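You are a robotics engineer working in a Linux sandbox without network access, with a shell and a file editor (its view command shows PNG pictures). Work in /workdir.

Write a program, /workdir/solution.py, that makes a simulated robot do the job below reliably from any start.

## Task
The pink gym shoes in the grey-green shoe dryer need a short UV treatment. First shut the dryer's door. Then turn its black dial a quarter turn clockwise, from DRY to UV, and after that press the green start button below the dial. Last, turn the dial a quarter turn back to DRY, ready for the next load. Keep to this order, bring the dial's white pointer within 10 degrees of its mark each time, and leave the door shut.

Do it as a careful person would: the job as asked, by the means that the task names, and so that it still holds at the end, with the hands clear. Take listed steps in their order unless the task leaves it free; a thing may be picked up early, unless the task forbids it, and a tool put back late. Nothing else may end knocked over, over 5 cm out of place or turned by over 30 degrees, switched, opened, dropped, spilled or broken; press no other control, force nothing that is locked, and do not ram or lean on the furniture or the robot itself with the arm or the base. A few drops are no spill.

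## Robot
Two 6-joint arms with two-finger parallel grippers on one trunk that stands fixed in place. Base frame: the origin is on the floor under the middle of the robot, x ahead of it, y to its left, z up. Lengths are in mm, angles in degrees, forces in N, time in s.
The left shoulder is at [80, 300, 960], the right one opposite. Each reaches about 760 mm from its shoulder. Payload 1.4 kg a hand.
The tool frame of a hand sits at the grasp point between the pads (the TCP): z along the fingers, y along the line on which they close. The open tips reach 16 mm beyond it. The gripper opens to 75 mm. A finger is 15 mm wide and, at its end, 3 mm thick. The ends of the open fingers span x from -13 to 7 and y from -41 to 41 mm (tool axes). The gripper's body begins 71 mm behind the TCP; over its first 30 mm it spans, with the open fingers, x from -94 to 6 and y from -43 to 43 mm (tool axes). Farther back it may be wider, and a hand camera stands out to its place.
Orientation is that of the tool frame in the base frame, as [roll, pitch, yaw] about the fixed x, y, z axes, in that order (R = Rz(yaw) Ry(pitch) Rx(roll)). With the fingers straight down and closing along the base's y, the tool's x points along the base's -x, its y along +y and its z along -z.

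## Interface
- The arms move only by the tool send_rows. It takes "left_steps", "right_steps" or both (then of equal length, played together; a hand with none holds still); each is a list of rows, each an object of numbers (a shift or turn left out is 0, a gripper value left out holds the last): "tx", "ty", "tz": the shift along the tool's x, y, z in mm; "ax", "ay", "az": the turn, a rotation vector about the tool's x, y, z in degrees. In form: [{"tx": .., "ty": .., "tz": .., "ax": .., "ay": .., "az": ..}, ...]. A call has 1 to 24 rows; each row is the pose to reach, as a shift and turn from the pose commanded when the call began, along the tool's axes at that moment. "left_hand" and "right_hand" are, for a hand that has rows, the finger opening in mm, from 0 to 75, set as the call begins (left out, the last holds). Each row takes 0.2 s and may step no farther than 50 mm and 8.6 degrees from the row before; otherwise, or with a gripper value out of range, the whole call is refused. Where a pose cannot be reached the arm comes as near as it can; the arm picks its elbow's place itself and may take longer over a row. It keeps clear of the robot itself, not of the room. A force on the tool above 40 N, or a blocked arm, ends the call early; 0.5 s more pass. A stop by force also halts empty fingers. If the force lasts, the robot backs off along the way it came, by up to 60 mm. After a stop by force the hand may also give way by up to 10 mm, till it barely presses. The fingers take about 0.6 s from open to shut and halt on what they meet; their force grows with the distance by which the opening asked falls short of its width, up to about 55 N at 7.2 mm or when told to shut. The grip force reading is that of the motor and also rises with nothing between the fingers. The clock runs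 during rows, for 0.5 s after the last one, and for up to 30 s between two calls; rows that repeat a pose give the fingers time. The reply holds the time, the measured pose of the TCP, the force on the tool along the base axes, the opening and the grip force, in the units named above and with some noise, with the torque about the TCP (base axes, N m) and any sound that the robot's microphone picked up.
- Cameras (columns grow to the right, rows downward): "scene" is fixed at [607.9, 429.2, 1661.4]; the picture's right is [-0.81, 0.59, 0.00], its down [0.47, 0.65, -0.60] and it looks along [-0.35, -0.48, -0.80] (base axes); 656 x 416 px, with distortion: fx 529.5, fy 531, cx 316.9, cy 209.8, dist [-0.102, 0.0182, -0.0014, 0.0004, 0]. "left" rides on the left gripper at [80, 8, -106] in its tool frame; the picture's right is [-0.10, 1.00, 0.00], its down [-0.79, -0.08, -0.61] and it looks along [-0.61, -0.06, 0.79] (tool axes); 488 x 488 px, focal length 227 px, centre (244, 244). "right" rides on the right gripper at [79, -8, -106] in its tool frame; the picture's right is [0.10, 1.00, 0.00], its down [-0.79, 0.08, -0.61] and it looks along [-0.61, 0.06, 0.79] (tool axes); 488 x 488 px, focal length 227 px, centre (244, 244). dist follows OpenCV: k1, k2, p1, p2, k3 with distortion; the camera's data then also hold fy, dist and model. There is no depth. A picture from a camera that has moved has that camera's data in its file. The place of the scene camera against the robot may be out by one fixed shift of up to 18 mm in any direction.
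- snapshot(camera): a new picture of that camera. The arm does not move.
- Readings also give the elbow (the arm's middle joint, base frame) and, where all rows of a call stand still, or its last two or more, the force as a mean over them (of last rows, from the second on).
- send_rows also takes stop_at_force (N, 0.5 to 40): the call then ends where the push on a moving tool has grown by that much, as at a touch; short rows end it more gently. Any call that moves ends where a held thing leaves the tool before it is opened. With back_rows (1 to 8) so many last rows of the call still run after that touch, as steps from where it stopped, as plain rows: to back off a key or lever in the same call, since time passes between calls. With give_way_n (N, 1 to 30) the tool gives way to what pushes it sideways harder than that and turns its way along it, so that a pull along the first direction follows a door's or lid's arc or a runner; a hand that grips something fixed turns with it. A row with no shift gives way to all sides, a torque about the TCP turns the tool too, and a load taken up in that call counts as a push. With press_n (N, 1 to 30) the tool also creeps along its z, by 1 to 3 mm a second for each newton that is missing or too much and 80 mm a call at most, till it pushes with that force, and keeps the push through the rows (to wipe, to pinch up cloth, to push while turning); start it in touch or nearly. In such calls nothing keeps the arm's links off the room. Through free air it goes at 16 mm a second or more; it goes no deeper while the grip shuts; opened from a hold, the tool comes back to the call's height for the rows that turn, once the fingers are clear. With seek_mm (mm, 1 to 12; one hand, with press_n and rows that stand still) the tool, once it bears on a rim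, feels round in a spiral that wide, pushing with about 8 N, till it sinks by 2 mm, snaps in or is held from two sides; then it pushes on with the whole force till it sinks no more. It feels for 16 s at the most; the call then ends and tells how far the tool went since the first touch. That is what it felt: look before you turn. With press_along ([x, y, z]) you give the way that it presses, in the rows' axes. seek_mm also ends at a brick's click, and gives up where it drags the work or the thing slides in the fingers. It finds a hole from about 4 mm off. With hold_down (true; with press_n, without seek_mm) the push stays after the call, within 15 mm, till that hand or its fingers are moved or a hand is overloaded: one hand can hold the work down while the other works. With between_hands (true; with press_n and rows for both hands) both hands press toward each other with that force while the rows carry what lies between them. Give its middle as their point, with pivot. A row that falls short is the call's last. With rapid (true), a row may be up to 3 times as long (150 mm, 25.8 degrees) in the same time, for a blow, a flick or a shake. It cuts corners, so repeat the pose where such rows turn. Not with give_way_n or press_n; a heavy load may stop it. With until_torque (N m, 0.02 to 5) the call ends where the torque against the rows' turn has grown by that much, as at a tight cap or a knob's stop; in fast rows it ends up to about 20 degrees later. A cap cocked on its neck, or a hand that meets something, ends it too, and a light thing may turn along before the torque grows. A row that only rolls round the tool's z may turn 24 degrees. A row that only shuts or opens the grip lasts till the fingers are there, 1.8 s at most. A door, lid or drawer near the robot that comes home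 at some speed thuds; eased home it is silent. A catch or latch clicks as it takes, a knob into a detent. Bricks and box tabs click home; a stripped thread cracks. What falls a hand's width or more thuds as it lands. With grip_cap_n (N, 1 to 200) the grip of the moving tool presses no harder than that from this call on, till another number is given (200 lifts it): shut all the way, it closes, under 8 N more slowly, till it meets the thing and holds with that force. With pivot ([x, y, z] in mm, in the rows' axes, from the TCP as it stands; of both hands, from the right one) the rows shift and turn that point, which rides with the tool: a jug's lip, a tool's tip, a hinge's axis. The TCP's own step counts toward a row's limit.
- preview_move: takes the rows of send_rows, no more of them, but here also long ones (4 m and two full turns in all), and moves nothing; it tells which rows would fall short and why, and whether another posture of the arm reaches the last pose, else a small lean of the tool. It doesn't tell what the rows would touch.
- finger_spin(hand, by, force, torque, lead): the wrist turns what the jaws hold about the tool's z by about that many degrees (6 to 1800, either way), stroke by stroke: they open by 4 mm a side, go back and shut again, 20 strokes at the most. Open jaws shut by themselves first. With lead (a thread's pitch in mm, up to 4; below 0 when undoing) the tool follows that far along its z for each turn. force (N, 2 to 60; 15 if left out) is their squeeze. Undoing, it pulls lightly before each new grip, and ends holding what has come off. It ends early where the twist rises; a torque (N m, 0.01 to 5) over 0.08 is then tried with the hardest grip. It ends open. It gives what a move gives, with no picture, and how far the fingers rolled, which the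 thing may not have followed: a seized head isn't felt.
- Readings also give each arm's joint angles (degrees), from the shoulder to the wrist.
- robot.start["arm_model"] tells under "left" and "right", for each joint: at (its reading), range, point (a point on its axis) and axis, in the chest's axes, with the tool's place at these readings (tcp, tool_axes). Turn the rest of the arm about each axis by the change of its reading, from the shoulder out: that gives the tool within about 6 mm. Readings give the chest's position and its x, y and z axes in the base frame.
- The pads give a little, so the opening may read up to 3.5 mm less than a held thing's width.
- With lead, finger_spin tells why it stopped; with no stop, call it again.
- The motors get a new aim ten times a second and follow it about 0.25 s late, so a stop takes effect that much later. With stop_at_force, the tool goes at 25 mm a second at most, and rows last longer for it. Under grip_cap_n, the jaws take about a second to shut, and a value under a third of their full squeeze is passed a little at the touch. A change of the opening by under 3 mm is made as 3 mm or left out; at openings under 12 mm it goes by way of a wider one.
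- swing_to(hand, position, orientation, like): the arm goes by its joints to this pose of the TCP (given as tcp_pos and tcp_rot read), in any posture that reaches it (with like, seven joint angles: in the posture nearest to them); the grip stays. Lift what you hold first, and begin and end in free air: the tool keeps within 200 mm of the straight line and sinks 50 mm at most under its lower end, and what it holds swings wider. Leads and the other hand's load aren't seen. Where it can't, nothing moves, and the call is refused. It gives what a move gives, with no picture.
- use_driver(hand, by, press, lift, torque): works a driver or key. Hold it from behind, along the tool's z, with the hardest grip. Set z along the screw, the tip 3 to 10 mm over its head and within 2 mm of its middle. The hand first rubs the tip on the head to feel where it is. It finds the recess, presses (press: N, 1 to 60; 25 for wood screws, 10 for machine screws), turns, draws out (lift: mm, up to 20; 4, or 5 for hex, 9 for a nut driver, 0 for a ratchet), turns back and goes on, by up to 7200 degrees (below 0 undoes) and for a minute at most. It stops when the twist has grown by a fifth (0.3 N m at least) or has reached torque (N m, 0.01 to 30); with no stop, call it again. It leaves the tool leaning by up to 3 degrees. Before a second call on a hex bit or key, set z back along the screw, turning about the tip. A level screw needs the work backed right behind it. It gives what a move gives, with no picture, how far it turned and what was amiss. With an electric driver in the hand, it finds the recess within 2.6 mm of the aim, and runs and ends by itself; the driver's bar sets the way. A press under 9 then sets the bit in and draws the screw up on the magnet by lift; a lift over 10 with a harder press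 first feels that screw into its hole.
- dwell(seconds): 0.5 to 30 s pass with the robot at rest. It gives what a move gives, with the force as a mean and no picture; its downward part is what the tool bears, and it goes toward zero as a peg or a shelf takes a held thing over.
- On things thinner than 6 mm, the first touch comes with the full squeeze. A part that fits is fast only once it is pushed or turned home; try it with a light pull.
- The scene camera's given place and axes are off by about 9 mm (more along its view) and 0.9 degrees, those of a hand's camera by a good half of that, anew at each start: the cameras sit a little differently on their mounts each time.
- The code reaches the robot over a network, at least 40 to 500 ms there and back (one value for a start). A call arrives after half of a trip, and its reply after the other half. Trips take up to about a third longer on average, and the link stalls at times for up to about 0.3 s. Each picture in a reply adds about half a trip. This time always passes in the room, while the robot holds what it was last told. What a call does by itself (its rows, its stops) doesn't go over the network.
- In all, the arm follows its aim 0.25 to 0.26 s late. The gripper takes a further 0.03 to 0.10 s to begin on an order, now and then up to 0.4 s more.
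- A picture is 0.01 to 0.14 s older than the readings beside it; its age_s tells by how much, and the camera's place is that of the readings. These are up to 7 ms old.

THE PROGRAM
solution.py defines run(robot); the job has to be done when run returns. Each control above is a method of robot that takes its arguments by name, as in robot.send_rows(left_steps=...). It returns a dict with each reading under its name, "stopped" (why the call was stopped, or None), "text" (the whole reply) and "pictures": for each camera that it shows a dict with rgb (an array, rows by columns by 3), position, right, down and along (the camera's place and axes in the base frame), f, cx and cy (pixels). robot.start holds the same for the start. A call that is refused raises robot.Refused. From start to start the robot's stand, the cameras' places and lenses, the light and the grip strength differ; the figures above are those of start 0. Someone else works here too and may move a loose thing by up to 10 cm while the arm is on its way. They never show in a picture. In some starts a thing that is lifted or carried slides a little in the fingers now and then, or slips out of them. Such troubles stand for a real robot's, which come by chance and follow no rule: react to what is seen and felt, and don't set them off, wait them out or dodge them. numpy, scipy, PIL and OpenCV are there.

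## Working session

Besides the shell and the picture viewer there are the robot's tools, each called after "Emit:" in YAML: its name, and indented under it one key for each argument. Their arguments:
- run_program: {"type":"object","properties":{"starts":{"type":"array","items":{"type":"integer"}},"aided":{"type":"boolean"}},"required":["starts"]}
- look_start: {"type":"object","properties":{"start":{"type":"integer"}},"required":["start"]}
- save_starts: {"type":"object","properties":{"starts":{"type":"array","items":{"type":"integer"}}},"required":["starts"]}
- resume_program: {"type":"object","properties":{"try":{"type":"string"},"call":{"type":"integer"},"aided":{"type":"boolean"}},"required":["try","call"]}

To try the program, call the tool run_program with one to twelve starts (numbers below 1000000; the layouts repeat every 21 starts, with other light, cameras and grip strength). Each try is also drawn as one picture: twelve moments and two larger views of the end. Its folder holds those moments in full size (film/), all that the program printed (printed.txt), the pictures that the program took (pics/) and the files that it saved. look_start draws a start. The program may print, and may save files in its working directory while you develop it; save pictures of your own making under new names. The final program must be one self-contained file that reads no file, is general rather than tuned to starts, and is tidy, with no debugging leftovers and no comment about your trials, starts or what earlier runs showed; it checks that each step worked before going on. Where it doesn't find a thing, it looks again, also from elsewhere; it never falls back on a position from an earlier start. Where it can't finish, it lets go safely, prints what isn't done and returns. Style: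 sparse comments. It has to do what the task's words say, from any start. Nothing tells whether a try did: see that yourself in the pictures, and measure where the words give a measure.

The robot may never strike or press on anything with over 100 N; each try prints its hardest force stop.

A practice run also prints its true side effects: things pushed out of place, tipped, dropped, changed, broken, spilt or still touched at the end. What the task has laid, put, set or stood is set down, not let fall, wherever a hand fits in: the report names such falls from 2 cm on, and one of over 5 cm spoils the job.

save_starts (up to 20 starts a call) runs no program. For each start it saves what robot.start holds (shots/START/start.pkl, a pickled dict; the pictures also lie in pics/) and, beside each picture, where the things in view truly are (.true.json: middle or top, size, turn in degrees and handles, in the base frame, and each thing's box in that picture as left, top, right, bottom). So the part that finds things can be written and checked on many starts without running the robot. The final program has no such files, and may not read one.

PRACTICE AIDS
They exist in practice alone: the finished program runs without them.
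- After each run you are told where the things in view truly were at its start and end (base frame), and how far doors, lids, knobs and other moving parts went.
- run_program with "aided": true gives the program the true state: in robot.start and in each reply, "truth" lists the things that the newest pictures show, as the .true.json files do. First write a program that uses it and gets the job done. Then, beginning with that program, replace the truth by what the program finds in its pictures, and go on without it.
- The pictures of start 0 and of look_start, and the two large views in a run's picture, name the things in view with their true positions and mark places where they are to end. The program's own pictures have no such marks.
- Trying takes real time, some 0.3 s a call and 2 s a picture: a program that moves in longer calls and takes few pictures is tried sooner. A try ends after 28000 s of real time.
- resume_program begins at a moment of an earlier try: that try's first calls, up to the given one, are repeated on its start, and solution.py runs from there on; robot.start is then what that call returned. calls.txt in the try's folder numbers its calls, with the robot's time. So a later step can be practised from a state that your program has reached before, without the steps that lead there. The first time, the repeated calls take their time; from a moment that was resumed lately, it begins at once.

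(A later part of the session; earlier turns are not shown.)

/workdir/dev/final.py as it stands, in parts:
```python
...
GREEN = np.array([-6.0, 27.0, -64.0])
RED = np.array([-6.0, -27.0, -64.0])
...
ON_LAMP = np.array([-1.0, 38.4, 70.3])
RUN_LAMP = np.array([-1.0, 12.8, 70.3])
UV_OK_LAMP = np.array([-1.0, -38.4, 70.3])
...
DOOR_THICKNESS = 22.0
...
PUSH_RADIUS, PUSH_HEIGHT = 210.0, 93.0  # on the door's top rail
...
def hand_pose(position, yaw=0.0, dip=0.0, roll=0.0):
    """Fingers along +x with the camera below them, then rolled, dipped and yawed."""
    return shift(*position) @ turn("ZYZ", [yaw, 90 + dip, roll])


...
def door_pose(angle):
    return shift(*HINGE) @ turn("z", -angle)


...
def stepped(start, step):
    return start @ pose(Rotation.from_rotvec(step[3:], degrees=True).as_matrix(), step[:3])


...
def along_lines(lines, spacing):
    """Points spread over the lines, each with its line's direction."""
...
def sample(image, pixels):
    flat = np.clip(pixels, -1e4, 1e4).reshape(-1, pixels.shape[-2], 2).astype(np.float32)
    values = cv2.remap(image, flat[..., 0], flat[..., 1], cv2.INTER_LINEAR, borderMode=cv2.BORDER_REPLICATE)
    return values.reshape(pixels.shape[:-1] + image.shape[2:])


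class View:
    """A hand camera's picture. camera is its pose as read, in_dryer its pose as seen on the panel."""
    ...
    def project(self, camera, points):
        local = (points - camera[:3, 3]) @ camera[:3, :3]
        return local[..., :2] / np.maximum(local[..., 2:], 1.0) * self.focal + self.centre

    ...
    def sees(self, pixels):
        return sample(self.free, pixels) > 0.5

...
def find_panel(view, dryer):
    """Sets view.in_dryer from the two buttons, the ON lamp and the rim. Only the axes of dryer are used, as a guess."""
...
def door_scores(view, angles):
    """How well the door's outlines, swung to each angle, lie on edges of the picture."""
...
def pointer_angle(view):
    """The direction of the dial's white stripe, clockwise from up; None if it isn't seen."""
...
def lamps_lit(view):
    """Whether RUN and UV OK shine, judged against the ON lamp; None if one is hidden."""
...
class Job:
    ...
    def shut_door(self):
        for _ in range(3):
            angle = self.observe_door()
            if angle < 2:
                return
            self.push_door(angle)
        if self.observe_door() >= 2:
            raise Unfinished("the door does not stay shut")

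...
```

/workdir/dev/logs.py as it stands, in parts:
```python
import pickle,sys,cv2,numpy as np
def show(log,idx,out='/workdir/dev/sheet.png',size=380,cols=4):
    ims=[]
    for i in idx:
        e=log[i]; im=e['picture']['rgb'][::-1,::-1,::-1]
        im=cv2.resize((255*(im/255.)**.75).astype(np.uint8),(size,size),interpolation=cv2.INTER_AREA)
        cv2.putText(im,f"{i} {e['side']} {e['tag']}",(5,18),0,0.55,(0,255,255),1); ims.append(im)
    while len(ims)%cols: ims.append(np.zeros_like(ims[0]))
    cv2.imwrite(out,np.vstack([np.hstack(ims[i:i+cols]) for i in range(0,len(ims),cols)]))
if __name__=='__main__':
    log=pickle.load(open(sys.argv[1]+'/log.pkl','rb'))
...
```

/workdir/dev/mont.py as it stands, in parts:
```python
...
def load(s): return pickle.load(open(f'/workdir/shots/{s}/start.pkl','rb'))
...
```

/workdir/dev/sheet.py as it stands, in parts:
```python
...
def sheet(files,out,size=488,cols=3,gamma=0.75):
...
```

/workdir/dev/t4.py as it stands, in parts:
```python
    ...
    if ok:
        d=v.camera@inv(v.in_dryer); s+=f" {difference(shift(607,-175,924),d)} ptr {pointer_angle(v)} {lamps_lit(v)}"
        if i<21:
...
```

```bash
cd /workdir && for s in 11 13 2; do echo == $s; cut -c1-200 runs/006_start$s/trace.txt | sed -n '/pointer_angle -4/,$p' | sed -E 's/ T \[[^]]*\]//; s/ q5 [-0-9.]+//' | head -48 | cut -c1-150; done
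```

```text
== 11
READ pointer_angle -44.982758522748654
  42.2 r n9 [ 699.3 -119.8  933.8] miss [-0.5 -2.7 -0.3 -0.1 -0.5 -0.2] F [-6.3, -1.9, 0.8] gap 68.1 [] [-0.0, 0.0, -0.0, -0.0]
  43.4 r n2 [ 702.4 -118.9  934.4] miss [ 0.3 -3.2  1.6  0.2  0.2 -0.1] F [-2.0, 0.4, 0.2] gap 68.1 [] [-0.0, 0.0, -0.0, -0.0]
  44.6 r n2 [ 704.1 -121.9  935.3] miss [-1.  -0.3  0.   0.2  0.2 -0.2] F [-4.6, -0.5, 1.9] gap 68.1 [] [-0.0, 0.0, -0.0, -0.0]
SEE 6 line_up/turn_dial/set_dial [ 754.8 -127.7  938.1    3.7   -2.8    1.4] [ 757.4 -124.6  926.2] 
  46.5 r n3 [ 704.7 -127.3  932.1] miss [ 0.1 -3.3 -3.   0.  -0.4  0.1] F [2.6, 0.8, -0.5] gap 68.1 [] [-0.0, 0.0, -0.0, -0.0]
  47.7 r n2 [ 700.5 -131.   922.7] miss [-9.3 -7.2  0.9  0.5 -0.5  0.6] F [4.5, 2.4, -1.6] gap 68.1 [] [-0.0, 0.0, -0.0, -0.0]
  49.0 r n3 [ 701.  -130.8  933. ] miss [-1.6 -0.3  0.9  0.1 -0.   0.3] F [0.0, 0.3, -2.2] gap 68.1 [] [-0.0, 0.0, -0.0, -0.0]
  50.2 r n2 [ 701.7 -130.5  934.4] miss [-0.4  0.5  0.2 -0.1  0.1  0.1] F [-0.1, 1.2, -1.9] gap 68.1 [] [-0.0, 0.0, -0.0, -0.0]
SEE 7 line_up/turn_dial/set_dial [ 754.5 -128.2  940.     3.7   -2.8    1.4] [ 757.2 -125.   927.4] 
  52.9 r n5 [ 730.2 -128.9  956.2] miss [14.4 11.5 -0.9 -0.9  0.8 -1. ] F [-6.8, -2.0, 1.5] gap 68.1 [] [-0.0, 0.0, -0.0, -0.0]
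  54.6 r n4 [ 732.6 -130.   938.4] miss [ 0.2  0.6 -2.  -0.2  0.2 -0. ] F [-6.8, -1.2, 1.6] gap 68.1 [] [-0.0, 0.0, -0.0, -0.0]
  55.8 r n2 [ 732.5 -129.7  938.3] miss [ 0.4  0.3 -1.9 -0.2  0.2 -0. ] F [5.0, 2.2, -0.9] gap 68.1 [] [-0.0, 0.0, -0.0, -0.0]
  57.0 r n2 [ 730.4 -130.4  931.7] miss [-4.9 -3.6  0.5  0.4 -0.4  0.2] F [3.7, 1.1, -0.6] gap 68.1 [] [-0.0, 0.0, -0.0, -0.0]
SEE 8 line_up/turn_dial/set_dial [ 753.8 -129.1  938.8    3.4   -2.9    1.7] [ 757.2 -125.5  927.9] 
  58.9 r n2 [ 728.5 -130.6  929. ] miss [-5.2 -5.2  1.7  0.6 -0.5  0.2] F [6.8, 3.5, -1.6] gap 68.1 [] [-0.0, 0.0, -0.0, -0.0]
  60.2 r n2 [ 728.7 -130.7  932. ] miss [-3.1 -3.1  1.4  0.3 -0.3  0.1] F [1.2, 1.5, -2.2] gap 68.1 [] [-0.0, 0.0, -0.0, -0.0]
  61.4 r n2 [ 729.6 -130.7  934.5] miss [-1.3 -1.4  0.4  0.2 -0.1  0.1] F [-2.4, -1.2, -1.8] gap 68.1 [] [-0.0, 0.0, -0.0, -0.0]
  62.5 r n2 [ 731.  -130.5  938.7] miss [ 1.8  1.2 -1.2 -0.3  0.2 -0.2] F [-1.8, 0.0, -0.6] gap 68.1 [] [-0.0, 0.0, -0.0, -0.0]
SEE 9 line_up/turn_dial/set_dial [ 754.  -129.4  939.3    3.3   -3.     1.8] [ 757.2 -126.1  928.2] 
  66.2 r n4 [ 731.1 -130.   938.7] miss [ 0.3 -0.4 -0.1  0.2 -0.   0. ] F [-2.0, 0.2, -0.8] gap 39.8 [] [-0.0, 0.3, -0.0, -0.0]
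  71.0 r n20 [ 729.  -132.8  941.3] miss [ 3.7 -1.   2.1 -1.2  0.1  2.5] F [-7.3, -0.4, 0.8] gap 39.8 [] [-0.0, 90.0, -0.0, -0.0]
  72.7 r n4 [ 729.2 -131.6  944.7] miss [ 1.3 -3.3 -0.4  0.8  0.  -1.7] F [-5.1, -0.8, 1.4] gap 67.6 [] [-0.0, 90.0, -0.0, -0.0]
  74.5 r n5 [ 688.3 -137.9  938.7] miss [ 1.4  6.5 -3.7  0.4  0.2 -0.1] F [7.0, 0.6, -3.8] gap 67.6 [] [-0.0, 90.0, -0.0, -0.0]
  77.1 r n9 [ 639.8 -131.9  963.2] miss [ 5.2 -2.8 -1.3  0.4  1.2 -1. ] F [5.0, 1.0, -1.6] gap 74.6 [] [-0.0, 90.0, -0.0, -0.0]
SEE 10 observe_panel/set_dial [ 754.5 -121.2  943.7    3.7   -2.4    1.3] [ 756.5 -118.6  932.6] 
READ pointer_angle 44.83493782396674
  80.1 r n6 [678.2 -96.1 887.1] miss [ 5.8  3.8  3.4 -0.2 -0.2  0.1] F [-3.1, -1.8, 3.0] gap 34.6 [] [-0.0, 90.0, -0.0, -0.0]
  81.6 r n4 [700.  -89.3 885.5] miss [ 3.2 -2.4  1.1 -0.2  0.6  0. ] F [-10.5, -3.5, 3.5] gap 0.0 [] [-0.0, 90.0, -0.0, -0.0]
  82.8 r n2 [700.2 -88.4 882. ] miss [-0.3 -3.1  0.4  0.4  0.   0.1] F [-0.3, -0.3, 1.2] gap 0.0 [] [-0.0, 90.0, -0.0, -0.0]
  84.0 r n2 [700.  -89.3 881.3] miss [-0.9 -2.2  0.5  0.1 -0.   0.2] F [-4.8, -1.8, 0.6] gap 0.0 [] [-0.0, 90.0, -0.0, -0.0]
  85.2 r n2 [701.2 -91.5 881.4] miss [-0.6  0.1 -0.6 -0.1 -0.  -0. ] F [-2.9, -0.7, 0.9] gap 0.0 [] [-0.0, 90.0, -0.0, -0.0]
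SEE 11 line_up/press_start [ 754.1 -132.2  936.5    3.9   -2.3    1.1] [ 759.  -123.9  931.4] 
  87.1 r n3 [ 701.6 -103.2  874.9] miss [ 0.2  1.2 -1.3 -0.1 -0.4  0. ] F [1.7, 1.4, 1.5] gap 0.0 [] [-0.0, 90.0, -0.0, -0.0]
  88.3 r n2 [ 700.6 -102.8  873.9] miss [-1.   0.9 -0.4 -0.1 -0.3  0. ] F [2.7, 0.3, 0.6] gap 0.0 [] [-0.0, 90.0, -0.0, -0.0]
SEE 12 line_up/press_start [ 753.4 -131.5  937.5    3.9   -2.3    1. ] [ 758.5 -122.8  931.8] 
  90.0 r n2 [ 699.6 -101.9  873.4] miss [-2.6  0.8 -0.4  0.1 -0.  -0.2] F [2.2, 0.8, -0.4] gap 0.0 [] [-0.0, 90.0, -0.0, -0.0]
  91.2 r n2 [ 698.5 -101.4  872.6] miss [-3.6  0.3  0.6  0.1 -0.3  0. ] F [1.8, -0.2, 0.3] gap 0.0 [] [-0.0, 90.0, -0.0, -0.0]
  92.3 r n2 [ 698.9 -102.3  872.6] miss [-3.5  1.2  0.2  0.1 -0.2  0.1] F [1.6, 0.6, -1.5] gap 0.0 [] [-0.0, 90.0, -0.0, -0.0]
  93.5 r n2 [ 698.7 -101.5  873. ] miss [-3.1  0.4  0.4  0.2 -0.2  0.1] F [0.8, 0.1, -1.0] gap 0.0 [] [-0.0, 90.0, -0.0, -0.0]
SEE 13 line_up/press_start [ 752.7 -129.6  938.3    3.9   -2.4    1.1] [ 758.1 -120.8  932.1] 
  95.2 r n2 [ 697.6 -101.4  872. ] miss [-4.7  2.2  0.7 -0.5 -0.7  0.2] F [-0.9, -0.8, -2.1] gap 0.0 [] [-0.0, 90.0, -0.0, -0.0]
  96.4 r n2 [ 698.9 -100.6  875.3] miss [-1.3  1.2 -0.1 -0.2 -0.3  0.1] F [0.7, 0.0, -2.4] gap 0.0 [] [-0.0, 90.0, -0.0, -0.0]
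  97.6 r n2 [699.4 -99.9 877.3] miss [ 0.7  0.4 -0.4 -0.1  0.1  0. ] F [-0.3, 0.0, -2.0] gap 0.0 [] [-0.0, 90.0, -0.0, -0.0]
SEE 14 line_up/press_start [ 752.7 -128.3  938.8    3.9   -2.4    1.4] [ 758.  -119.7  932.7] 
  99.7 r n4 [720.2 -93.7 902.5] miss [24.  -6.2  0.6  0.2  2.5 -0.9] F [-5.4, -1.6, 1.5] gap 0.0 [] [-0.0, 90.0, -0.0, -0.0]
  101.5 r n5 [718.3 -95.  878.2] miss [-0.1 -3.   0.4  0.4 -0.  -0. ] F [-4.2, -0.5, 1.0] gap 0.0 [] [-0.0, 90.0, -0.0, -0.0]
  102.7 r n2 [719.8 -99.  877.7] miss [-0.2  1.1 -1.   0.3 -0.  -0. ] F [-10.4, -3.5, 3.1] gap 0.0 [] [-0.0, 90.0, -0.0, -0.0]
== 13
READ pointer_angle -44.90085425919658
  35.0 r n9 [ 699.3 -122.   932.1] miss [ 2.2  1.1 -1.8 -0.3 -0.  -0.5] F [-5.4, -2.2, 1.8] gap 68.1 [] [-0.0, 0.0, -0.0, -0.0]
  35.9 r n2 [ 701.7 -121.8  929.6] miss [ 0.3 -1.   0.6  0.   0.   0.2] F [-5.3, -1.7, 1.9] gap 68.1 [] [-0.0, 0.0, -0.0, -0.0]
SEE 6 line_up/turn_dial/set_dial [ 752.8 -121.6  929.1    2.8   -1.4   -1.3] [ 753.7 -119.9  922.2] 
  38.0 r n5 [ 727.9 -121.2  928.3] miss [ 1.2 -0.   0.9  0.1  0.1 -0.2] F [-6.0, -2.5, 3.2] gap 68.1 [] [-0.0, 0.0, -0.0, -0.0]
SEE 7 line_up/turn_dial/set_dial [ 753.2 -123.   927.8    3.    -1.3   -1.2] [ 754.3 -120.6  921.7] 
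  39.2 r n2 [ 729.8 -122.7  925.4] miss [-0.  -1.1 -0.6 -0.2 -0.1 -0. ] F [-7.0, -1.9, 2.2] gap 68.1 [] [-0.0, 0.0, -0.0, -0.0]
SEE 8 line_up/turn_dial/set_dial [ 753.  -123.1  928.1    3.    -1.4   -1.1] [ 754.3 -120.6  921.6] 
  42.0 r n4 [ 730.6 -123.2  926.8] miss [ 0.7  1.3 -0.8 -0.   0.3  0.2] F [-4.0, -1.6, 1.4] gap 39.8 [] [-0.0, 0.0, -0.0, -0.0]
  46.6 r n20 [ 733.3 -123.3  930.4] miss [ 3.1 -1.6 -2.9 -0.4  1.4  1.5] F [-0.3, 1.5, 0.6] gap 39.8 [] [-0.0, 90.0, -0.0, -0.0]
  48.2 r n4 [ 732.9 -120.4  930.6] miss [-2.  -2.1  0.5  0.6 -0.8 -1. ] F [1.4, 0.5, 1.1] gap 67.6 [] [-0.0, 90.0, -0.0, -0.0]
  49.7 r n5 [ 687.4 -121.8  911.4] miss [-9.9 14.9  0.5 -0.9 -1.7  0.6] F [4.5, 1.4, -3.3] gap 67.6 [] [-0.0, 90.0, -0.0, -0.0]
  52.1 r n9 [ 637.9 -121.2  952.8] miss [ 2.5 -1.2 -0.   0.1  0.5 -1. ] F [3.4, 0.8, -1.5] gap 74.8 [] [-0.0, 90.0, -0.0, -0.0]
SEE 9 observe_panel/set_dial [ 754.7 -123.6  932.6    2.6   -1.1   -2.2] [ 755.4 -122.2  927.5] 
READ pointer_angle 45.243978875086555
  54.1 r n5 [680.2 -91.4 879.1] miss [ 7.7  0.   2.2  0.1  0.5 -0.2] F [-3.8, -0.9, 2.6] gap 34.7 [] [-0.0, 90.0, -0.0, -0.0]
  55.4 r n4 [699.4 -89.5 876.6] miss [ 4.6 -2.4  2.6 -0.3  0.5 -0.1] F [-7.5, -3.0, 1.8] gap 0.0 [] [-0.0, 90.0, -0.0, -0.0]
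  56.4 r n2 [702.5 -92.7 872.8] miss [ 1.4  0.8 -1.1  0.1  0.3 -0. ] F [-3.1, -0.7, 0.8] gap 0.0 [] [-0.0, 90.0, -0.0, -0.0]
  57.4 r n2 [701.6 -92.3 871.1] miss [-0.4  0.5 -0.5  0.  -0.1  0.1] F [-2.6, -1.2, 0.5] gap 0.0 [] [-0.0, 90.0, -0.0, -0.0]
SEE 10 line_up/press_start [ 752.2 -125.7  929.1    2.7   -1.2   -1.8] [ 754.7 -120.4  926.7] 
  58.5 r n2 [700.4 -94.  867.4] miss [-0.4 -0.1 -1.8 -0.  -0.2  0.2] F [0.6, 0.6, 1.3] gap 0.0 [] [-0.0, 90.0, -0.0, -0.0]
  59.5 r n2 [698.  -95.  863.1] miss [-5.   1.2 -0.2 -0.  -0.7  0.4] F [1.4, 1.5, -0.4] gap 0.0 [] [-0.0, 90.0, -0.0, -0.0]
  60.5 r n2 [697.6 -94.6 864. ] miss [-4.2  0.8  0.4 -0.  -0.3  0.1] F [4.5, 2.8, -0.6] gap 0.0 [] [-0.0, 90.0, -0.0, -0.0]
  61.4 r n2 [697.3 -94.3 863.9] miss [-4.4  0.5  0.7 -0.1 -0.3  0.1] F [2.2, 1.0, -1.4] gap 0.0 [] [-0.0, 90.0, -0.0, -0.0]
SEE 11 line_up/press_start [ 752.3 -126.   930.1    2.6   -1.2   -1.9] [ 755.  -120.5  927.3] 
  62.6 r n2 [697.5 -94.7 864.4] miss [-4.8  0.6  0.6  0.1 -0.3  0. ] F [2.6, 0.5, -2.9] gap 0.0 [] [-0.0, 90.0, -0.0, -0.0]
  63.5 r n2 [698.  -94.5 866.2] miss [-2.9  0.3  0.4  0.  -0.2 -0. ] F [2.4, 1.3, -2.9] gap 0.0 [] [-0.0, 90.0, -0.0, -0.0]
  64.5 r n2 [698.8 -94.2 869.5] miss [ 0.4 -0.2  0.1  0.1 -0.1  0.2] F [1.3, 0.6, -2.7] gap 0.0 [] [-0.0, 90.0, -0.0, -0.0]
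SEE 12 line_up/press_start [ 752.5 -126.3  930.5    2.7   -1.2   -1.8] [ 755.1 -120.8  927.9] 
  66.0 r n4 [721.7 -93.6 894.5] miss [24.5 -3.4  0.2  0.   2.2 -0.9] F [-6.6, -1.6, 2.0] gap 0.0 [] [-0.0, 90.0, -0.0, -0.0]
  67.6 r n5 [719.3 -94.8 868.4] miss [-1.5 -0.4 -0.6  0.  -0.1 -0. ] F [-5.6, -1.4, 1.1] gap 0.0 [] [-0.0, 90.0, -0.0, -0.0]
  68.6 r n2 [719.4 -95.1 868.5] miss [-1.4 -0.2 -0.6  0.1 -0.1 -0. ] F [-3.0, -1.5, 0.9] gap 0.0 [] [-0.0, 90.0, -0.0, -0.0]
  69.6 r n2 [719.5 -95.2 868.8] miss [-1.1 -0.1 -0.7  0.1 -0.1 -0. ] F [-0.8, -0.2, 0.3] gap 0.0 [] [-0.0, 90.0, -0.0, -0.0]
  70.9 r n4 [729.7 -95.4 875.1] miss [ 4.7 -0.5  2.   0.   0.5 -0.1] F [-7.6, -2.6, 2.4] gap 0.0 [] [-0.0, 90.0, 1.4, -0.0]
  72.1 r n3 [732.2 -95.3 874.8] miss [ 4.7 -0.7 -0.5 -0.1  0.5 -0.1] F [-9.2, -3.0, 3.0] gap 0.0 ['heard: click'] [-0.0, 90.0, 3.8, -0.0]
  73.9 r n6 [671.2 -97.9 859.9] miss [-23.3   4.9  -2.9  -0.   -2.4   1.2] F [3.8, 2.7, -3.6] gap 0.0 [] [-0.0, 90.0, -0.0, -0.0]
  75.6 r n6 [ 639.1 -121.7  959.7] miss [ 6.6 -2.4 -0.8 -0.3  1.  -0.4] F [3.2, 2.0, -2.4] gap 75.0 [] [-0.0, 90.0, -0.0, -0.0]
SEE 13 observe_panel/press_start [ 755.1 -126.1  932.6    2.6   -1.2   -2.2] [ 755.7 -124.9  927.4] 
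READ lamps_lit (np.True_, np.False_)
SEE 14 observe_panel/await_treatment [ 755.2 -126.3  932.8    2.6   -1.2   -2.3] [ 755.8 -125.2  927.6] 
READ lamps_lit (np.True_, np.False_)
SEE 15 observe_panel/await_treatment [ 755.2 -126.2  932.5    2.6   -1.3   -2.1] [ 755.9 -125.1  926.8] 
READ lamps_lit (np.True_, np.False_)
SEE 16 observe_panel/await_treatment [ 755.1 -126.1  932.5    2.6   -1.2   -2.1] [ 755.7 -125.   927.3] 
READ lamps_lit (np.False_, np.True_)
SEE 17 observe_panel/set_dial [ 755.1 -126.1  932.6    2.6   -1.1   -2.3] [ 755.7 -125.   927.6] 
READ pointer_angle 44.98322563827835
  87.6 r n9 [ 693.3 -123.4  936.6] miss [ 4.5 -3.8  4.3 -0.   0.  -0.1] F [-7.1, -2.4, 3.3] gap 66.9 [] [-0.0, 90.0, -0.0, -0.0]
== 2
READ pointer_angle -44.827157760600656
  42.1 r n9 [ 694.4 -120.1  941.7] miss [ 1.8  1.4  0.6 -0.5 -0.2 -0.5] F [-2.1, -2.0, -0.2] gap 67.9 [] [-0.0, 0.0, -0.0, -0.0]
  43.4 r n2 [ 700.3 -118.3  940.4] miss [ 2.  -1.  -0.4  0.   0.4  0. ] F [-3.0, -1.4, 2.5] gap 67.9 [] [-0.0, 0.0, -0.0, -0.0]
  44.6 r n2 [ 700.4 -119.1  940.5] miss [ 1.5 -0.3 -0.5  0.   0.3  0.2] F [-0.5, -1.0, 1.8] gap 67.9 [] [-0.0, 0.0, -0.0, -0.0]
  46.0 r n2 [ 700.6 -119.6  940.2] miss [ 1.  -0.1 -0.7 -0.   0.2  0. ] F [-1.1, 0.1, 1.4] gap 67.9 [] [-0.0, 0.0, -0.0, -0.0]
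SEE 6 line_up/turn_dial/set_dial [ 750.3 -126.2  938.2    4.1   -2.6   -0.2] [ 752.5 -123.1  927.5] 
  48.2 r n3 [ 696.7 -127.   928.5] miss [-4.7 -4.1  0.2  0.1 -1.1  0.2] F [2.3, 1.7, 0.7] gap 67.9 [] [-0.0, 0.0, -0.0, -0.0]
  49.4 r n2 [ 696.7 -127.3  928.1] miss [-5.2 -4.1  0.2  0.5 -0.3  0.3] F [4.7, 2.6, -2.0] gap 67.9 [] [-0.0, 0.0, -0.0, -0.0]
  50.6 r n2 [ 696.8 -127.2  928.8] miss [-4.6 -3.7  0.2  0.5 -0.2  0.2] F [4.0, 2.0, -2.1] gap 67.9 [] [-0.0, 0.0, -0.0, -0.0]
  51.9 r n2 [ 696.6 -127.9  931.9] miss [-2.7 -1.1  0.5  0.1 -0.2  0.2] F [1.1, 1.4, -2.2] gap 67.9 [] [-0.0, 0.0, -0.0, -0.0]
SEE 7 line_up/turn_dial/set_dial [ 749.7 -126.   940.7    4.1   -2.6   -0.4] [ 752.4 -122.2  929.1] 
  53.9 r n2 [ 697.5 -127.4  939.1] miss [ 0.9  1.9 -0.7 -0.1  0.3 -0.1] F [2.7, 1.0, -0.2] gap 67.9 [] [-0.0, 0.0, -0.0, -0.0]
  55.1 r n2 [ 697.4 -126.9  939.3] miss [ 1.4  1.7 -0.6 -0.1  0.3 -0. ] F [0.9, -0.2, -1.1] gap 67.9 [] [-0.0, 0.0, -0.0, -0.0]
  56.3 r n2 [ 696.4 -126.5  938.4] miss [ 1.   0.8  0.4 -0.1 -0.2  0.1] F [-0.2, -0.4, -1.2] gap 67.9 [] [-0.0, 0.0, -0.0, -0.0]
SEE 8 line_up/turn_dial/set_dial [ 749.5 -123.3  940.4    4.1   -2.6   -0.2] [ 751.9 -119.9  928.9] 
  59.1 r n5 [ 723.9 -123.3  953.8] miss [12.4  9.6  0.7 -1.1  0.5 -0.9] F [-5.5, -1.5, 2.9] gap 67.9 [] [-0.0, 0.0, -0.0, -0.0]
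  60.8 r n3 [ 726.1 -124.4  939.4] miss [ 0.7  0.9 -0.6  0.1  0.3 -0.1] F [-3.5, -2.2, 2.5] gap 67.9 [] [-0.0, 0.0, -0.0, -0.0]
SEE 9 line_up/turn_dial/set_dial [ 749.4 -126.6  938.     4.    -2.6    0.1] [ 752.1 -122.7  928.5] 
  62.7 r n2 [ 727.  -126.4  940.4] miss [ 4.2  2.1 -1.8 -0.4  0.4 -0.2] F [-0.2, 1.7, 1.4] gap 67.9 [] [-0.0, 0.0, -0.0, -0.0]
  64.0 r n2 [ 726.5 -126.9  937.2] miss [ 1.5  0.4 -1.1 -0.2  0.1 -0.1] F [-1.2, -0.3, 3.1] gap 67.9 [] [-0.0, 0.0, -0.0, -0.0]
  65.2 r n2 [ 724.9 -127.8  930.4] miss [-4.1 -3.5  0.8  0.5 -0.2  0.2] F [0.7, 0.6, 0.7] gap 67.9 [] [-0.0, 0.0, -0.0, -0.0]
  66.5 r n2 [ 724.4 -128.2  930.6] miss [-4.2 -3.   1.2  0.3 -0.4  0.2] F [-4.0, -1.7, 0.5] gap 67.9 [] [-0.0, 0.0, -0.0, -0.0]
SEE 10 line_up/turn_dial/set_dial [ 749.  -126.8  938.6    4.    -2.6   -0.1] [ 752.1 -122.4  928.7] 
  68.5 r n2 [ 724.6 -128.   931.3] miss [-3.9 -3.2  0.7  0.3 -0.3  0.4] F [-3.0, -0.7, -0.3] gap 67.9 [] [-0.0, 0.0, -0.0, -0.0]
  69.8 r n2 [ 725.7 -127.8  933.6] miss [-2.1 -1.9 -0.5  0.1 -0.1  0.3] F [-4.4, -1.8, 0.1] gap 67.9 [] [-0.0, 0.0, -0.0, -0.0]
  71.0 r n2 [ 725.2 -126.5  933.9] miss [-1.  -2.6  0.   0.3  0.  -0.1] F [-1.0, -1.1, 0.3] gap 67.9 [] [-0.0, 0.0, -0.0, -0.0]
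  72.3 r n2 [ 725.5 -128.4  934.8] miss [-1.6 -0.6 -0.3  0.2 -0.1 -0.1] F [4.8, 1.7, -2.0] gap 67.9 [] [-0.0, 0.0, -0.0, -0.0]
SEE 11 line_up/turn_dial/set_dial [ 749.2 -126.7  939.6    4.1   -2.7   -0. ] [ 752.3 -122.5  929.5] 
  74.2 r n2 [ 724.6 -128.1  936.1] miss [-1.2 -0.5  0.7 -0.1 -0.3  0.1] F [1.3, -0.3, -1.2] gap 67.9 [] [-0.0, 0.0, -0.0, -0.0]
  75.5 r n2 [ 725.7 -128.4  936.7] miss [-1.   0.1 -0.4  0.1 -0.   0.1] F [4.4, 2.0, -2.2] gap 67.9 [] [-0.0, 0.0, -0.0, -0.0]
SEE 12 line_up/turn_dial/set_dial [ 749.4 -126.3  939.7    4.1   -2.7    0. ] [ 752.4 -122.2  929.5] 
  79.3 r n4 [ 725.9 -128.   936.9] miss [ 0.4 -0.2 -0.2  0.1  0.1 -0.1] F [6.4, 2.9, -0.1] gap 39.7 [] [-0.0, 0.4, -0.0, -0.0]
  84.1 r n20 [ 725.1 -125.3  940.2] miss [ 2.8 -1.9  0.7 -0.1 -0.4  2.4] F [-1.3, 0.2, 0.7] gap 39.7 [] [-0.0, 90.0, -0.0, -0.0]
  86.0 r n4 [ 725.1 -124.7  942.6] miss [ 1.1 -2.2 -0.1  0.   0.2 -2.3] F [0.0, -0.1, -0.3] gap 67.6 [] [-0.0, 90.0, -0.0, -0.0]
  87.8 r n5 [ 682.9 -125.3  936.1] miss [-2.5  3.8 -2.5  0.2  0.3 -0.2] F [3.4, 1.6, -2.7] gap 67.6 [] [-0.0, 90.0, -0.0, -0.0]
  90.5 r n9 [ 632.9 -127.9  962.3] miss [ 3.  -0.3  0.9  0.1  0.8 -0.7] F [3.7, 1.1, -1.4] gap 74.8 [] [-0.0, 90.0, -0.0, -0.0]
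SEE 13 observe_panel/set_dial [ 751.6 -121.4  944.1    4.    -2.    -0.1] [ 753.  -118.9  935.6] 
READ pointer_angle 44.70222131986618
  93.3 r n5 [675.  -91.1 891.7] miss [ 9.   0.4  4.2 -0.1  0.5  0.2] F [-3.8, -1.6, -0.6] gap 38.6 [] [-0.0, 90.0, -0.0, -0.0]
  95.3 r n5 [698.9 -87.2 885.9] miss [ 2.8 -3.1 -0.6  0.1  0.4  0. ] F [-8.0, -4.3, 4.0] gap 0.0 [] [-0.0, 90.0, -0.0, -0.0]
  96.6 r n2 [699.6 -90.3 884.7] miss [ 1.9  0.1 -1.4  0.   0.1 -0. ] F [0.0, 0.4, 1.1] gap 0.0 [] [-0.0, 90.0, -0.0, -0.0]
  97.9 r n2 [698.4 -90.6 882.7] miss [-0.2  0.5 -0.5  0.  -0.1  0.1] F [0.5, 0.4, 0.2] gap 0.0 [] [-0.0, 90.0, -0.0, -0.0]
SEE 14 line_up/press_start [ 749.7 -128.5  937.6    4.3   -1.9   -0.3] [ 753.5 -120.   934.9] 
  100.0 r n3 [695.2 -95.2 874.3] miss [-2.7 -1.4  0.5 -0.1 -0.4  0.4] F [1.4, 1.3, 1.0] gap 0.0 [] [-0.0, 90.0, -0.0, -0.0]
  101.3 r n2 [695.4 -98.1 873.2] miss [-3.6  1.6  0.1 -0.1 -0.3  0.2] F [-0.8, 0.5, 1.2] gap 0.0 [] [-0.0, 90.0, -0.0, -0.0]
  102.5 r n2 [695.5 -98.  873.7] miss [-3.1  1.5  0.1 -0.2 -0.3 -0.1] F [1.3, 0.1, -0.9] gap 0.0 [] [-0.0, 90.0, -0.0, -0.0]
  103.8 r n2 [695.6 -97.5 874.5] miss [-2.3  0.9  0.1  0.1 -0.2 -0.1] F [2.8, 2.3, -0.5] gap 0.0 [] [-0.0, 90.0, -0.0, -0.0]
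SEE 15 line_up/press_start [ 749.3 -128.6  938.8    4.1   -2.1   -0.5] [ 753.9 -119.8  934.7] 
```

```bash
cd /workdir && cat > dev/t6.py <<'E'
from final import *
import pickle,glob,itertools
rng=np.random.default_rng(0)
views=[]
for f in sorted(glob.glob('runs/00[56]_*/log.pkl')):
    e=pickle.load(open(f,'rb'))[1]; v=View(e['picture'],e['tool'],75,e['err']); views.append(v); print(f,e['err'].round(1),v.focal.round(),v.centre.round())
ring=np.array([[0,np.cos(a),np.sin(a)] for a in np.arange(0,6.2,.785)])
P=np.vstack([c+r*ring for c,r in ((ON_LAMP,5),(RUN_LAMP,5),(UV_OK_LAMP,5),(GREEN,14),(RED,14),(np.array([-23,0,0]),20))])
N=[(views[i%len(views)],np.r_[rng.normal(0,[12,6,5]),rng.normal(0,1.5,3)]) for i in range(90)]
res=[]
for x,y,z,yaw,dip in itertools.product((-110,-130,-150,-170),(-20,0,20),(0,25,50,75,100),(0,),(0,6,12,18,24,30)):
    T=hand_pose((x,y,z),yaw,dip); ok=[v.sees(v.project(stepped(T,n)@v.mount,P)).all() for v,n in N]
    res.append((np.mean(ok),x,y,z,yaw,dip))
for x in (-110,-130,-150,-170):
    print([ (round(float(r[0]),2),)+r[1:] for r in sorted([r for r in res if r[1]==x],reverse=True)[:14]])
E
python dev/t6.py
```

```text
runs/005_start1/log.pkl [  8.5  -4.3 -11. ] [227. 227.] [244. 244.]
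runs/005_start5/log.pkl [-8.8 -1.7 11.2] [227. 227.] [244. 244.]
runs/005_start9/log.pkl [-3.6 -6.2  1.4] [227. 227.] [244. 244.]
runs/006_start10/log.pkl [ 1.  -0.1  1.2] [227. 227.] [244. 244.]
runs/006_start11/log.pkl [ 7.3 -0.1 -9.7] [227. 227.] [244. 244.]
runs/006_start12/log.pkl [ 2.4 -7.7 -4.6] [227. 227.] [244. 244.]
runs/006_start13/log.pkl [-4.  -4.1 -1.5] [227. 227.] [244. 244.]
runs/006_start14/log.pkl [-1.7  2.9  2. ] [227. 227.] [244. 244.]
runs/006_start15/log.pkl [-1.2  0.6  1.9] [227. 227.] [244. 244.]
runs/006_start2/log.pkl [ 0.1  6.5 -0.1] [227. 227.] [244. 244.]
runs/006_start3/log.pkl [-2.9 10.4  2.1] [227. 227.] [244. 244.]
runs/006_start4/log.pkl [ 2.4  3.2 -0.8] [227. 227.] [244. 244.]
runs/006_start6/log.pkl [1.4 0.6 3.4] [227. 227.] [244. 244.]
runs/006_start7/log.pkl [-0.1 -4.8 -3.2] [227. 227.] [244. 244.]
runs/006_start8/log.pkl [-2.7 -1.6  0.1] [227. 227.] [244. 244.]
[(0.91, -110, 0, 0, 0, 24), (0.9, -110, 0, 0, 0, 30), (0.9, -110, 0, 0, 0, 12), (0.9, -110, 0, 0, 0, 0), (0.89, -110, 0, 0, 0, 18), (0.89, -110, 0, 0, 0, 6), (0.88, -110, 0, 25, 0, 30), (0.88, -110, 0, 25, 0, 24), (0.87, -110, 0, 25, 0, 18), (0.86, -110, 0, 50, 0, 30), (0.86, -110, 0, 25, 0, 12), (0.83, -110, 0, 100, 0, 30), (0.83, -110, 0, 75, 0, 30), (0.82, -110, 0, 50, 0, 24)]
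[(0.97, -130, 0, 100, 0, 30), (0.97, -130, -20, 100, 0, 30), (0.97, -130, -20, 0, 0, 24), (0.97, -130, -20, 0, 0, 18), (0.96, -130, -20, 0, 0, 30), (0.96, -130, -20, 0, 0, 12), (0.94, -130, -20, 0, 0, 0), (0.93, -130, 0, 75, 0, 24), (0.92, -130, 0, 0, 0, 30), (0.92, -130, 0, 0, 0, 0), (0.91, -130, 0, 25, 0, 30), (0.91, -130, 0, 25, 0, 24), (0.91, -130, 0, 0, 0, 24), (0.91, -130, 0, 0, 0, 18)]
[(1.0, -150, -20, 100, 0, 30), (0.99, -150, 0, 100, 0, 30), (0.98, -150, 0, 75, 0, 24), (0.98, -150, -20, 0, 0, 30), (0.98, -150, -20, 0, 0, 24), (0.98, -150, -20, 0, 0, 18), (0.97, -150, 0, 25, 0, 6), (0.97, -150, 0, 0, 0, 0), (0.97, -150, -20, 75, 0, 24), (0.97, -150, -20, 50, 0, 30), (0.97, -150, -20, 50, 0, 18), (0.97, -150, -20, 25, 0, 30), (0.97, -150, -20, 25, 0, 24), (0.97, -150, -20, 25, 0, 18)]
[(1.0, -170, -20, 100, 0, 30), (1.0, -170, -20, 100, 0, 24), (1.0, -170, -20, 50, 0, 12), (1.0, -170, -20, 25, 0, 30), (1.0, -170, -20, 25, 0, 24), (1.0, -170, -20, 25, 0, 6), (1.0, -170, -20, 0, 0, 30), (1.0, -170, -20, 0, 0, 24), (1.0, -170, -20, 0, 0, 18), (1.0, -170, -20, 0, 0, 12), (1.0, -170, -20, 0, 0, 6), (1.0, -170, -20, 0, 0, 0), (0.99, -170, 0, 100, 0, 30), (0.99, -170, 0, 75, 0, 24)]
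```

```bash
cd /workdir && cat > dev/t7.py <<'E'
from final import *
import pickle,glob,sys
from multiprocessing import Pool
np.set_printoptions(precision=2,suppress=True,linewidth=170)
def plain(view,angle):
    camera = inv(door_pose(angle)) @ view.in_dryer
    X=DOOR_THICKNESS * (camera[0, 3] > DOOR_THICKNESS / 2)
    P,_=along_lines([(np.r_[X,-395,95],np.r_[X,-395,-151])],6.); px=view.project(camera,P); vis=view.sees(px)
    c=np.log(sample(view.rgb,px)[vis]+15)
    return np.ptp(np.percentile(c,[5,95],axis=0),axis=0).max() if vis.sum()>10 else np.nan
def one(f):
    out=[f]
    for i,e in enumerate(pickle.load(open(f,'rb'))):
        if 'door' not in e['tag'] or i==0: continue
        v=View(e['picture'],e['tool'],e['gap'],e['err'])
        if not find_panel(v,np.eye(4)): out.append('  nf'); continue
        a=e['truth'][0]['now']
        A=np.arange(-3,120,.5); sc=door_scores(v,A); b=A[sc.argmax()]; z=A[sc[A<2].argmax()]
        out.append(f"  {i} true {a:.1f} got {b} sc {sc.max():.2f} next {sc[abs(A-b)>12].max():.2f} plain {plain(v,b):.2f}" + (f" | shut {sc[A<2].max():.2f} plain {plain(v,z):.2f}" if a>5 else '') + f" ptr {pointer_angle(v)}"[:11]+f" {lamps_lit(v)}".replace('np.',''))
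    return '\n'.join(out)
if __name__=='__main__':
    with Pool(4) as p: print('\n'.join(p.map(one,sorted(glob.glob(sys.argv[1]+'/log.pkl')))))
E
nproc; OMP_NUM_THREADS=1 python dev/t7.py 'runs/00[56]_*'
```

```text
2
runs/005_start1/log.pkl
  1 true 60.0 got 60.5 sc 0.79 next 0.66 plain 0.15 | shut 0.66 plain 1.10 ptr -45.44 (False_, False_)
  2 true 11.9 got 12.0 sc 0.85 next 0.51 plain 0.15 | shut 0.51 plain 1.02 ptr -43.62 (False_, False_)
  3 true -0.0 got 0.0 sc 0.82 next 0.48 plain 0.11 ptr -44.87 (False_, False_)
  4 true -0.0 got -0.5 sc 0.87 next 0.56 plain 0.12 ptr -43.41 (False_, False_)
  18 true -0.0 got -2.0 sc 0.88 next 0.58 plain 0.10 ptr -44.64 (False_, True_)
runs/005_start5/log.pkl
  1 true 60.0 got 60.5 sc 0.83 next 0.62 plain 0.14 | shut 0.62 plain 1.51 ptr -43.22 (False_, False_)
  2 true 19.7 got 19.5 sc 0.73 next 0.51 plain 0.16 | shut 0.51 plain 1.48 ptr -45.21 (False_, False_)
  3 true -0.0 got 0.0 sc 0.82 next 0.49 plain 0.13 ptr -44.98 (False_, False_)
  4 true -0.0 got 0.0 sc 0.87 next 0.54 plain 0.15 ptr -45.47 (False_, False_)
  21 true -0.0 got 0.0 sc 0.87 next 0.55 plain 0.14 ptr -43.35 (False_, True_)
runs/005_start9/log.pkl
  1 true 60.0 got 60.5 sc 0.83 next 0.62 plain 0.16 | shut 0.62 plain 1.31 ptr -44.72 None
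  2 true 13.0 got 14.0 sc 0.83 next 0.61 plain 0.15 | shut 0.61 plain 1.14 ptr -45.15 None
  3 true -0.0 got 0.0 sc 0.81 next 0.49 plain 0.11 ptr -45.18 None
  4 true -0.0 got 0.0 sc 0.87 next 0.54 plain 0.14 ptr -44.29 None
  23 true -0.0 got 0.0 sc 0.86 next 0.57 plain 0.12 ptr -45.21 None
runs/006_start10/log.pkl
  1 true 60.0 got 60.5 sc 0.81 next 0.63 plain 0.12 | shut 0.63 plain 1.44 ptr -45.87 None
  2 true 12.6 got 12.5 sc 0.83 next 0.59 plain 0.12 | shut 0.59 plain 0.99 ptr -42.56 None
  3 true -0.0 got 0.0 sc 0.81 next 0.47 plain 0.09 ptr -42.70 None
  4 true -0.0 got 0.0 sc 0.84 next 0.55 plain 0.12 ptr -43.87 None
  20 true -0.0 got 0.0 sc 0.84 next 0.57 plain 0.12 ptr -45.28 None
runs/006_start11/log.pkl
  1 true 60.0 got 60.5 sc 0.82 next 0.64 plain 0.10 | shut 0.64 plain 1.20 ptr -43.22 None
  2 true 14.8 got 15.0 sc 0.80 next 0.63 plain 0.13 | shut 0.63 plain 1.14 ptr -45.06 None
  3 true -0.0 got 0.5 sc 0.78 next 0.46 plain 0.09 ptr -44.86 None
  4 true -0.0 got -1.0 sc 0.84 next 0.55 plain 0.10 ptr -44.93 None
  23 true -0.0 got 0.0 sc 0.83 next 0.56 plain 0.10 ptr -42.77 None
runs/006_start12/log.pkl
  1 true 60.0 got 60.5 sc 0.84 next 0.64 plain 0.16 | shut 0.64 plain 1.29 ptr -45.06 (False_, False_)
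  2 true 10.2 got 10.0 sc 0.86 next 0.52 plain 0.12 | shut 0.56 plain 0.78 ptr -46.22 (False_, False_)
  3 true -0.0 got -1.5 sc 0.82 next 0.50 plain 0.07 ptr -44.54 (False_, False_)
  4 true -0.0 got 0.0 sc 0.86 next 0.55 plain 0.13 ptr -44.94 (False_, False_)
runs/006_start13/log.pkl
  1 true 60.0 got 60.0 sc 0.80 next 0.68 plain 0.14 | shut 0.68 plain 1.59 ptr -43.67 None
  2 true 8.3 got 8.0 sc 0.86 next 0.39 plain 0.12 | shut 0.59 plain 0.79 ptr -45.33 None
  3 true -0.0 got -0.5 sc 0.83 next 0.48 plain 0.10 ptr -45.05 None
  4 true -0.0 got -1.5 sc 0.88 next 0.56 plain 0.11 ptr -42.88 None
  23 true -0.0 got -1.5 sc 0.89 next 0.56 plain 0.11 ptr -45.95 None
runs/006_start14/log.pkl
  1 true 60.0 got 60.5 sc 0.85 next 0.65 plain 0.14 | shut 0.65 plain 1.04 ptr -44.39 (False_, False_)
  2 true 14.2 got 14.0 sc 0.84 next 0.63 plain 0.12 | shut 0.63 plain 1.06 ptr -44.40 (False_, False_)
  3 true -0.0 got 0.0 sc 0.83 next 0.49 plain 0.09 ptr -45.87 (False_, False_)
  4 true -0.0 got 0.0 sc 0.87 next 0.56 plain 0.09 ptr -44.20 (False_, False_)
  25 true -0.0 got 0.0 sc 0.86 next 0.56 plain 0.14 ptr -46.13 (False_, True_)
runs/006_start15/log.pkl
  1 true 60.0 got 60.5 sc 0.83 next 0.62 plain 0.13 | shut 0.62 plain 1.37 ptr -45.06 (False_, False_)
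  2 true 4.6 got 5.0 sc 0.85 next 0.50 plain 0.09 ptr -44.43 (False_, False_)
  3 true -0.0 got 0.0 sc 0.81 next 0.46 plain 0.08 ptr -44.34 (False_, False_)
  4 true -0.0 got 0.0 sc 0.89 next 0.54 plain 0.11 ptr -43.79 (False_, False_)
  22 true -0.0 got 0.0 sc 0.86 next 0.54 plain 0.09 ptr -44.52 (False_, True_)
runs/006_start2/log.pkl
  1 true 60.0 got 60.5 sc 0.81 next 0.66 plain 0.13 | shut 0.66 plain 1.43 ptr -44.83 None
  2 true 12.0 got 11.5 sc 0.84 next 0.58 plain 0.09 | shut 0.58 plain 1.56 ptr -43.96 None
  3 true -0.0 got -1.5 sc 0.82 next 0.50 plain 0.08 ptr -44.77 None
  4 true -0.0 got -1.5 sc 0.86 next 0.56 plain 0.11 ptr -44.50 None
  27 true -0.0 got 0.0 sc 0.85 next 0.58 plain 0.10 ptr -42.56 None
runs/006_start3/log.pkl
  1 true 60.0 got 61.0 sc 0.89 next 0.60 plain 0.12 | shut 0.60 plain 1.44 ptr -43.89 None
  2 true 14.6 got 15.5 sc 0.80 next 0.55 plain 0.18 | shut 0.55 plain 1.56 ptr -44.65 None
  3 true -0.0 got -1.0 sc 0.87 next 0.50 plain 0.17 ptr -44.39 None
  4 true -0.0 got -1.0 sc 0.87 next 0.51 plain 0.18 ptr -44.71 None
  23 true -0.0 got -1.0 sc 0.86 next 0.52 plain 0.20 ptr -45.05 None
runs/006_start4/log.pkl
  1 true 60.0 got 60.0 sc 0.81 next 0.65 plain 0.19 | shut 0.65 plain 1.01 ptr -44.65 (False_, False_)
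  2 true 13.8 got 14.0 sc 0.85 next 0.56 plain 0.18 | shut 0.56 plain 1.21 ptr -44.36 (False_, False_)
  3 true -0.0 got -0.5 sc 0.84 next 0.51 plain 0.13 ptr -44.44 (False_, False_)
  4 true -0.0 got -0.5 sc 0.88 next 0.56 plain 0.15 ptr -44.93 (False_, False_)
  20 true -0.0 got -0.5 sc 0.88 next 0.56 plain 0.15 ptr -44.37 (False_, True_)
runs/006_start6/log.pkl
  1 true 60.0 got 60.5 sc 0.91 next 0.63 plain nan | shut 0.63 plain 1.66 ptr -44.85 None
  2 true 19.7 got 19.5 sc 0.74 next 0.49 plain 0.13 | shut 0.49 plain 1.68 ptr -44.03 None
  3 true -0.0 got -1.0 sc 0.87 next 0.50 plain 0.17 ptr -43.86 None
  4 true -0.0 got -1.0 sc 0.88 next 0.51 plain 0.18 ptr -43.73 None
  23 true -0.0 got -1.0 sc 0.91 next 0.54 plain 0.16 ptr -44.14 None
runs/006_start7/log.pkl
  1 true 60.0 got 60.0 sc 0.84 next 0.65 plain 0.21 | shut 0.65 plain 1.18 ptr -43.98 (False_, False_)
  2 true 12.8 got 13.0 sc 0.83 next 0.52 plain 0.18 | shut 0.52 plain 1.31 ptr -43.74 (False_, False_)
  3 true -0.0 got 0.0 sc 0.83 next 0.48 plain 0.11 ptr -44.57 (False_, False_)
  4 true -0.0 got -0.5 sc 0.89 next 0.53 plain 0.14 ptr -45.98 (False_, False_)
  22 true -0.0 got -0.5 sc 0.88 next 0.54 plain 0.14 ptr -44.32 (False_, True_)
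runs/006_start8/log.pkl
  1 true 60.0 got 60.5 sc 0.82 next 0.66 plain 0.12 | shut 0.66 plain 1.50 ptr -44.32 (False_, False_)
  2 true 11.3 got 11.5 sc 0.87 next 0.55 plain 0.11 | shut 0.55 plain 1.25 ptr -45.79 (False_, False_)
  3 true -0.0 got 0.0 sc 0.82 next 0.46 plain 0.09 ptr -45.08 (False_, False_)
  4 true -0.0 got 0.0 sc 0.87 next 0.54 plain 0.12 ptr -46.86 (False_, False_)
  19 true -0.0 got 0.0 sc 0.87 next 0.56 plain 0.11 ptr -45.72 (False_, True_)
```

```bash
cd /workdir && cat > dev/t8.py <<'E'
from final import *
import pickle,glob,sys
ims=[]
for f in sorted(glob.glob(sys.argv[1]+'/log.pkl')):
    log=pickle.load(open(f,'rb')); e=[e for e in log if e['tag'].startswith('push_door')][-1]
    v=View(e['picture'],e['tool'],e['gap'],e['err']); find_panel(v,np.eye(4))
    # rectify onto door plane
    ys,zs=np.meshgrid(np.linspace(373,153,330),np.linspace(170,20,225))
    P=np.stack([0*ys,ys,zs],-1); px=v.project(v.in_dryer,P)
    im=cv2.remap(e['picture']['rgb'],px[...,0].astype('f4'),px[...,1].astype('f4'),cv2.INTER_CUBIC)[...,::-1]
    im=(255*(im/255.)**.7).astype(np.uint8).copy()
    cv2.drawMarker(im,(165,int((170-PUSH_HEIGHT)*1.5)),(0,0,255),0,10,1); cv2.putText(im,f.split('/')[1],(5,15),0,.5,(0,255,255)); ims.append(im)
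while len(ims)%4: ims.append(0*ims[0])
cv2.imwrite('dev/sheet.png',np.vstack([np.hstack(ims[i:i+4]) for i in range(0,len(ims),4)]))
E
python dev/t8.py 'runs/00[56]_*'
```

```text
(no output)
```

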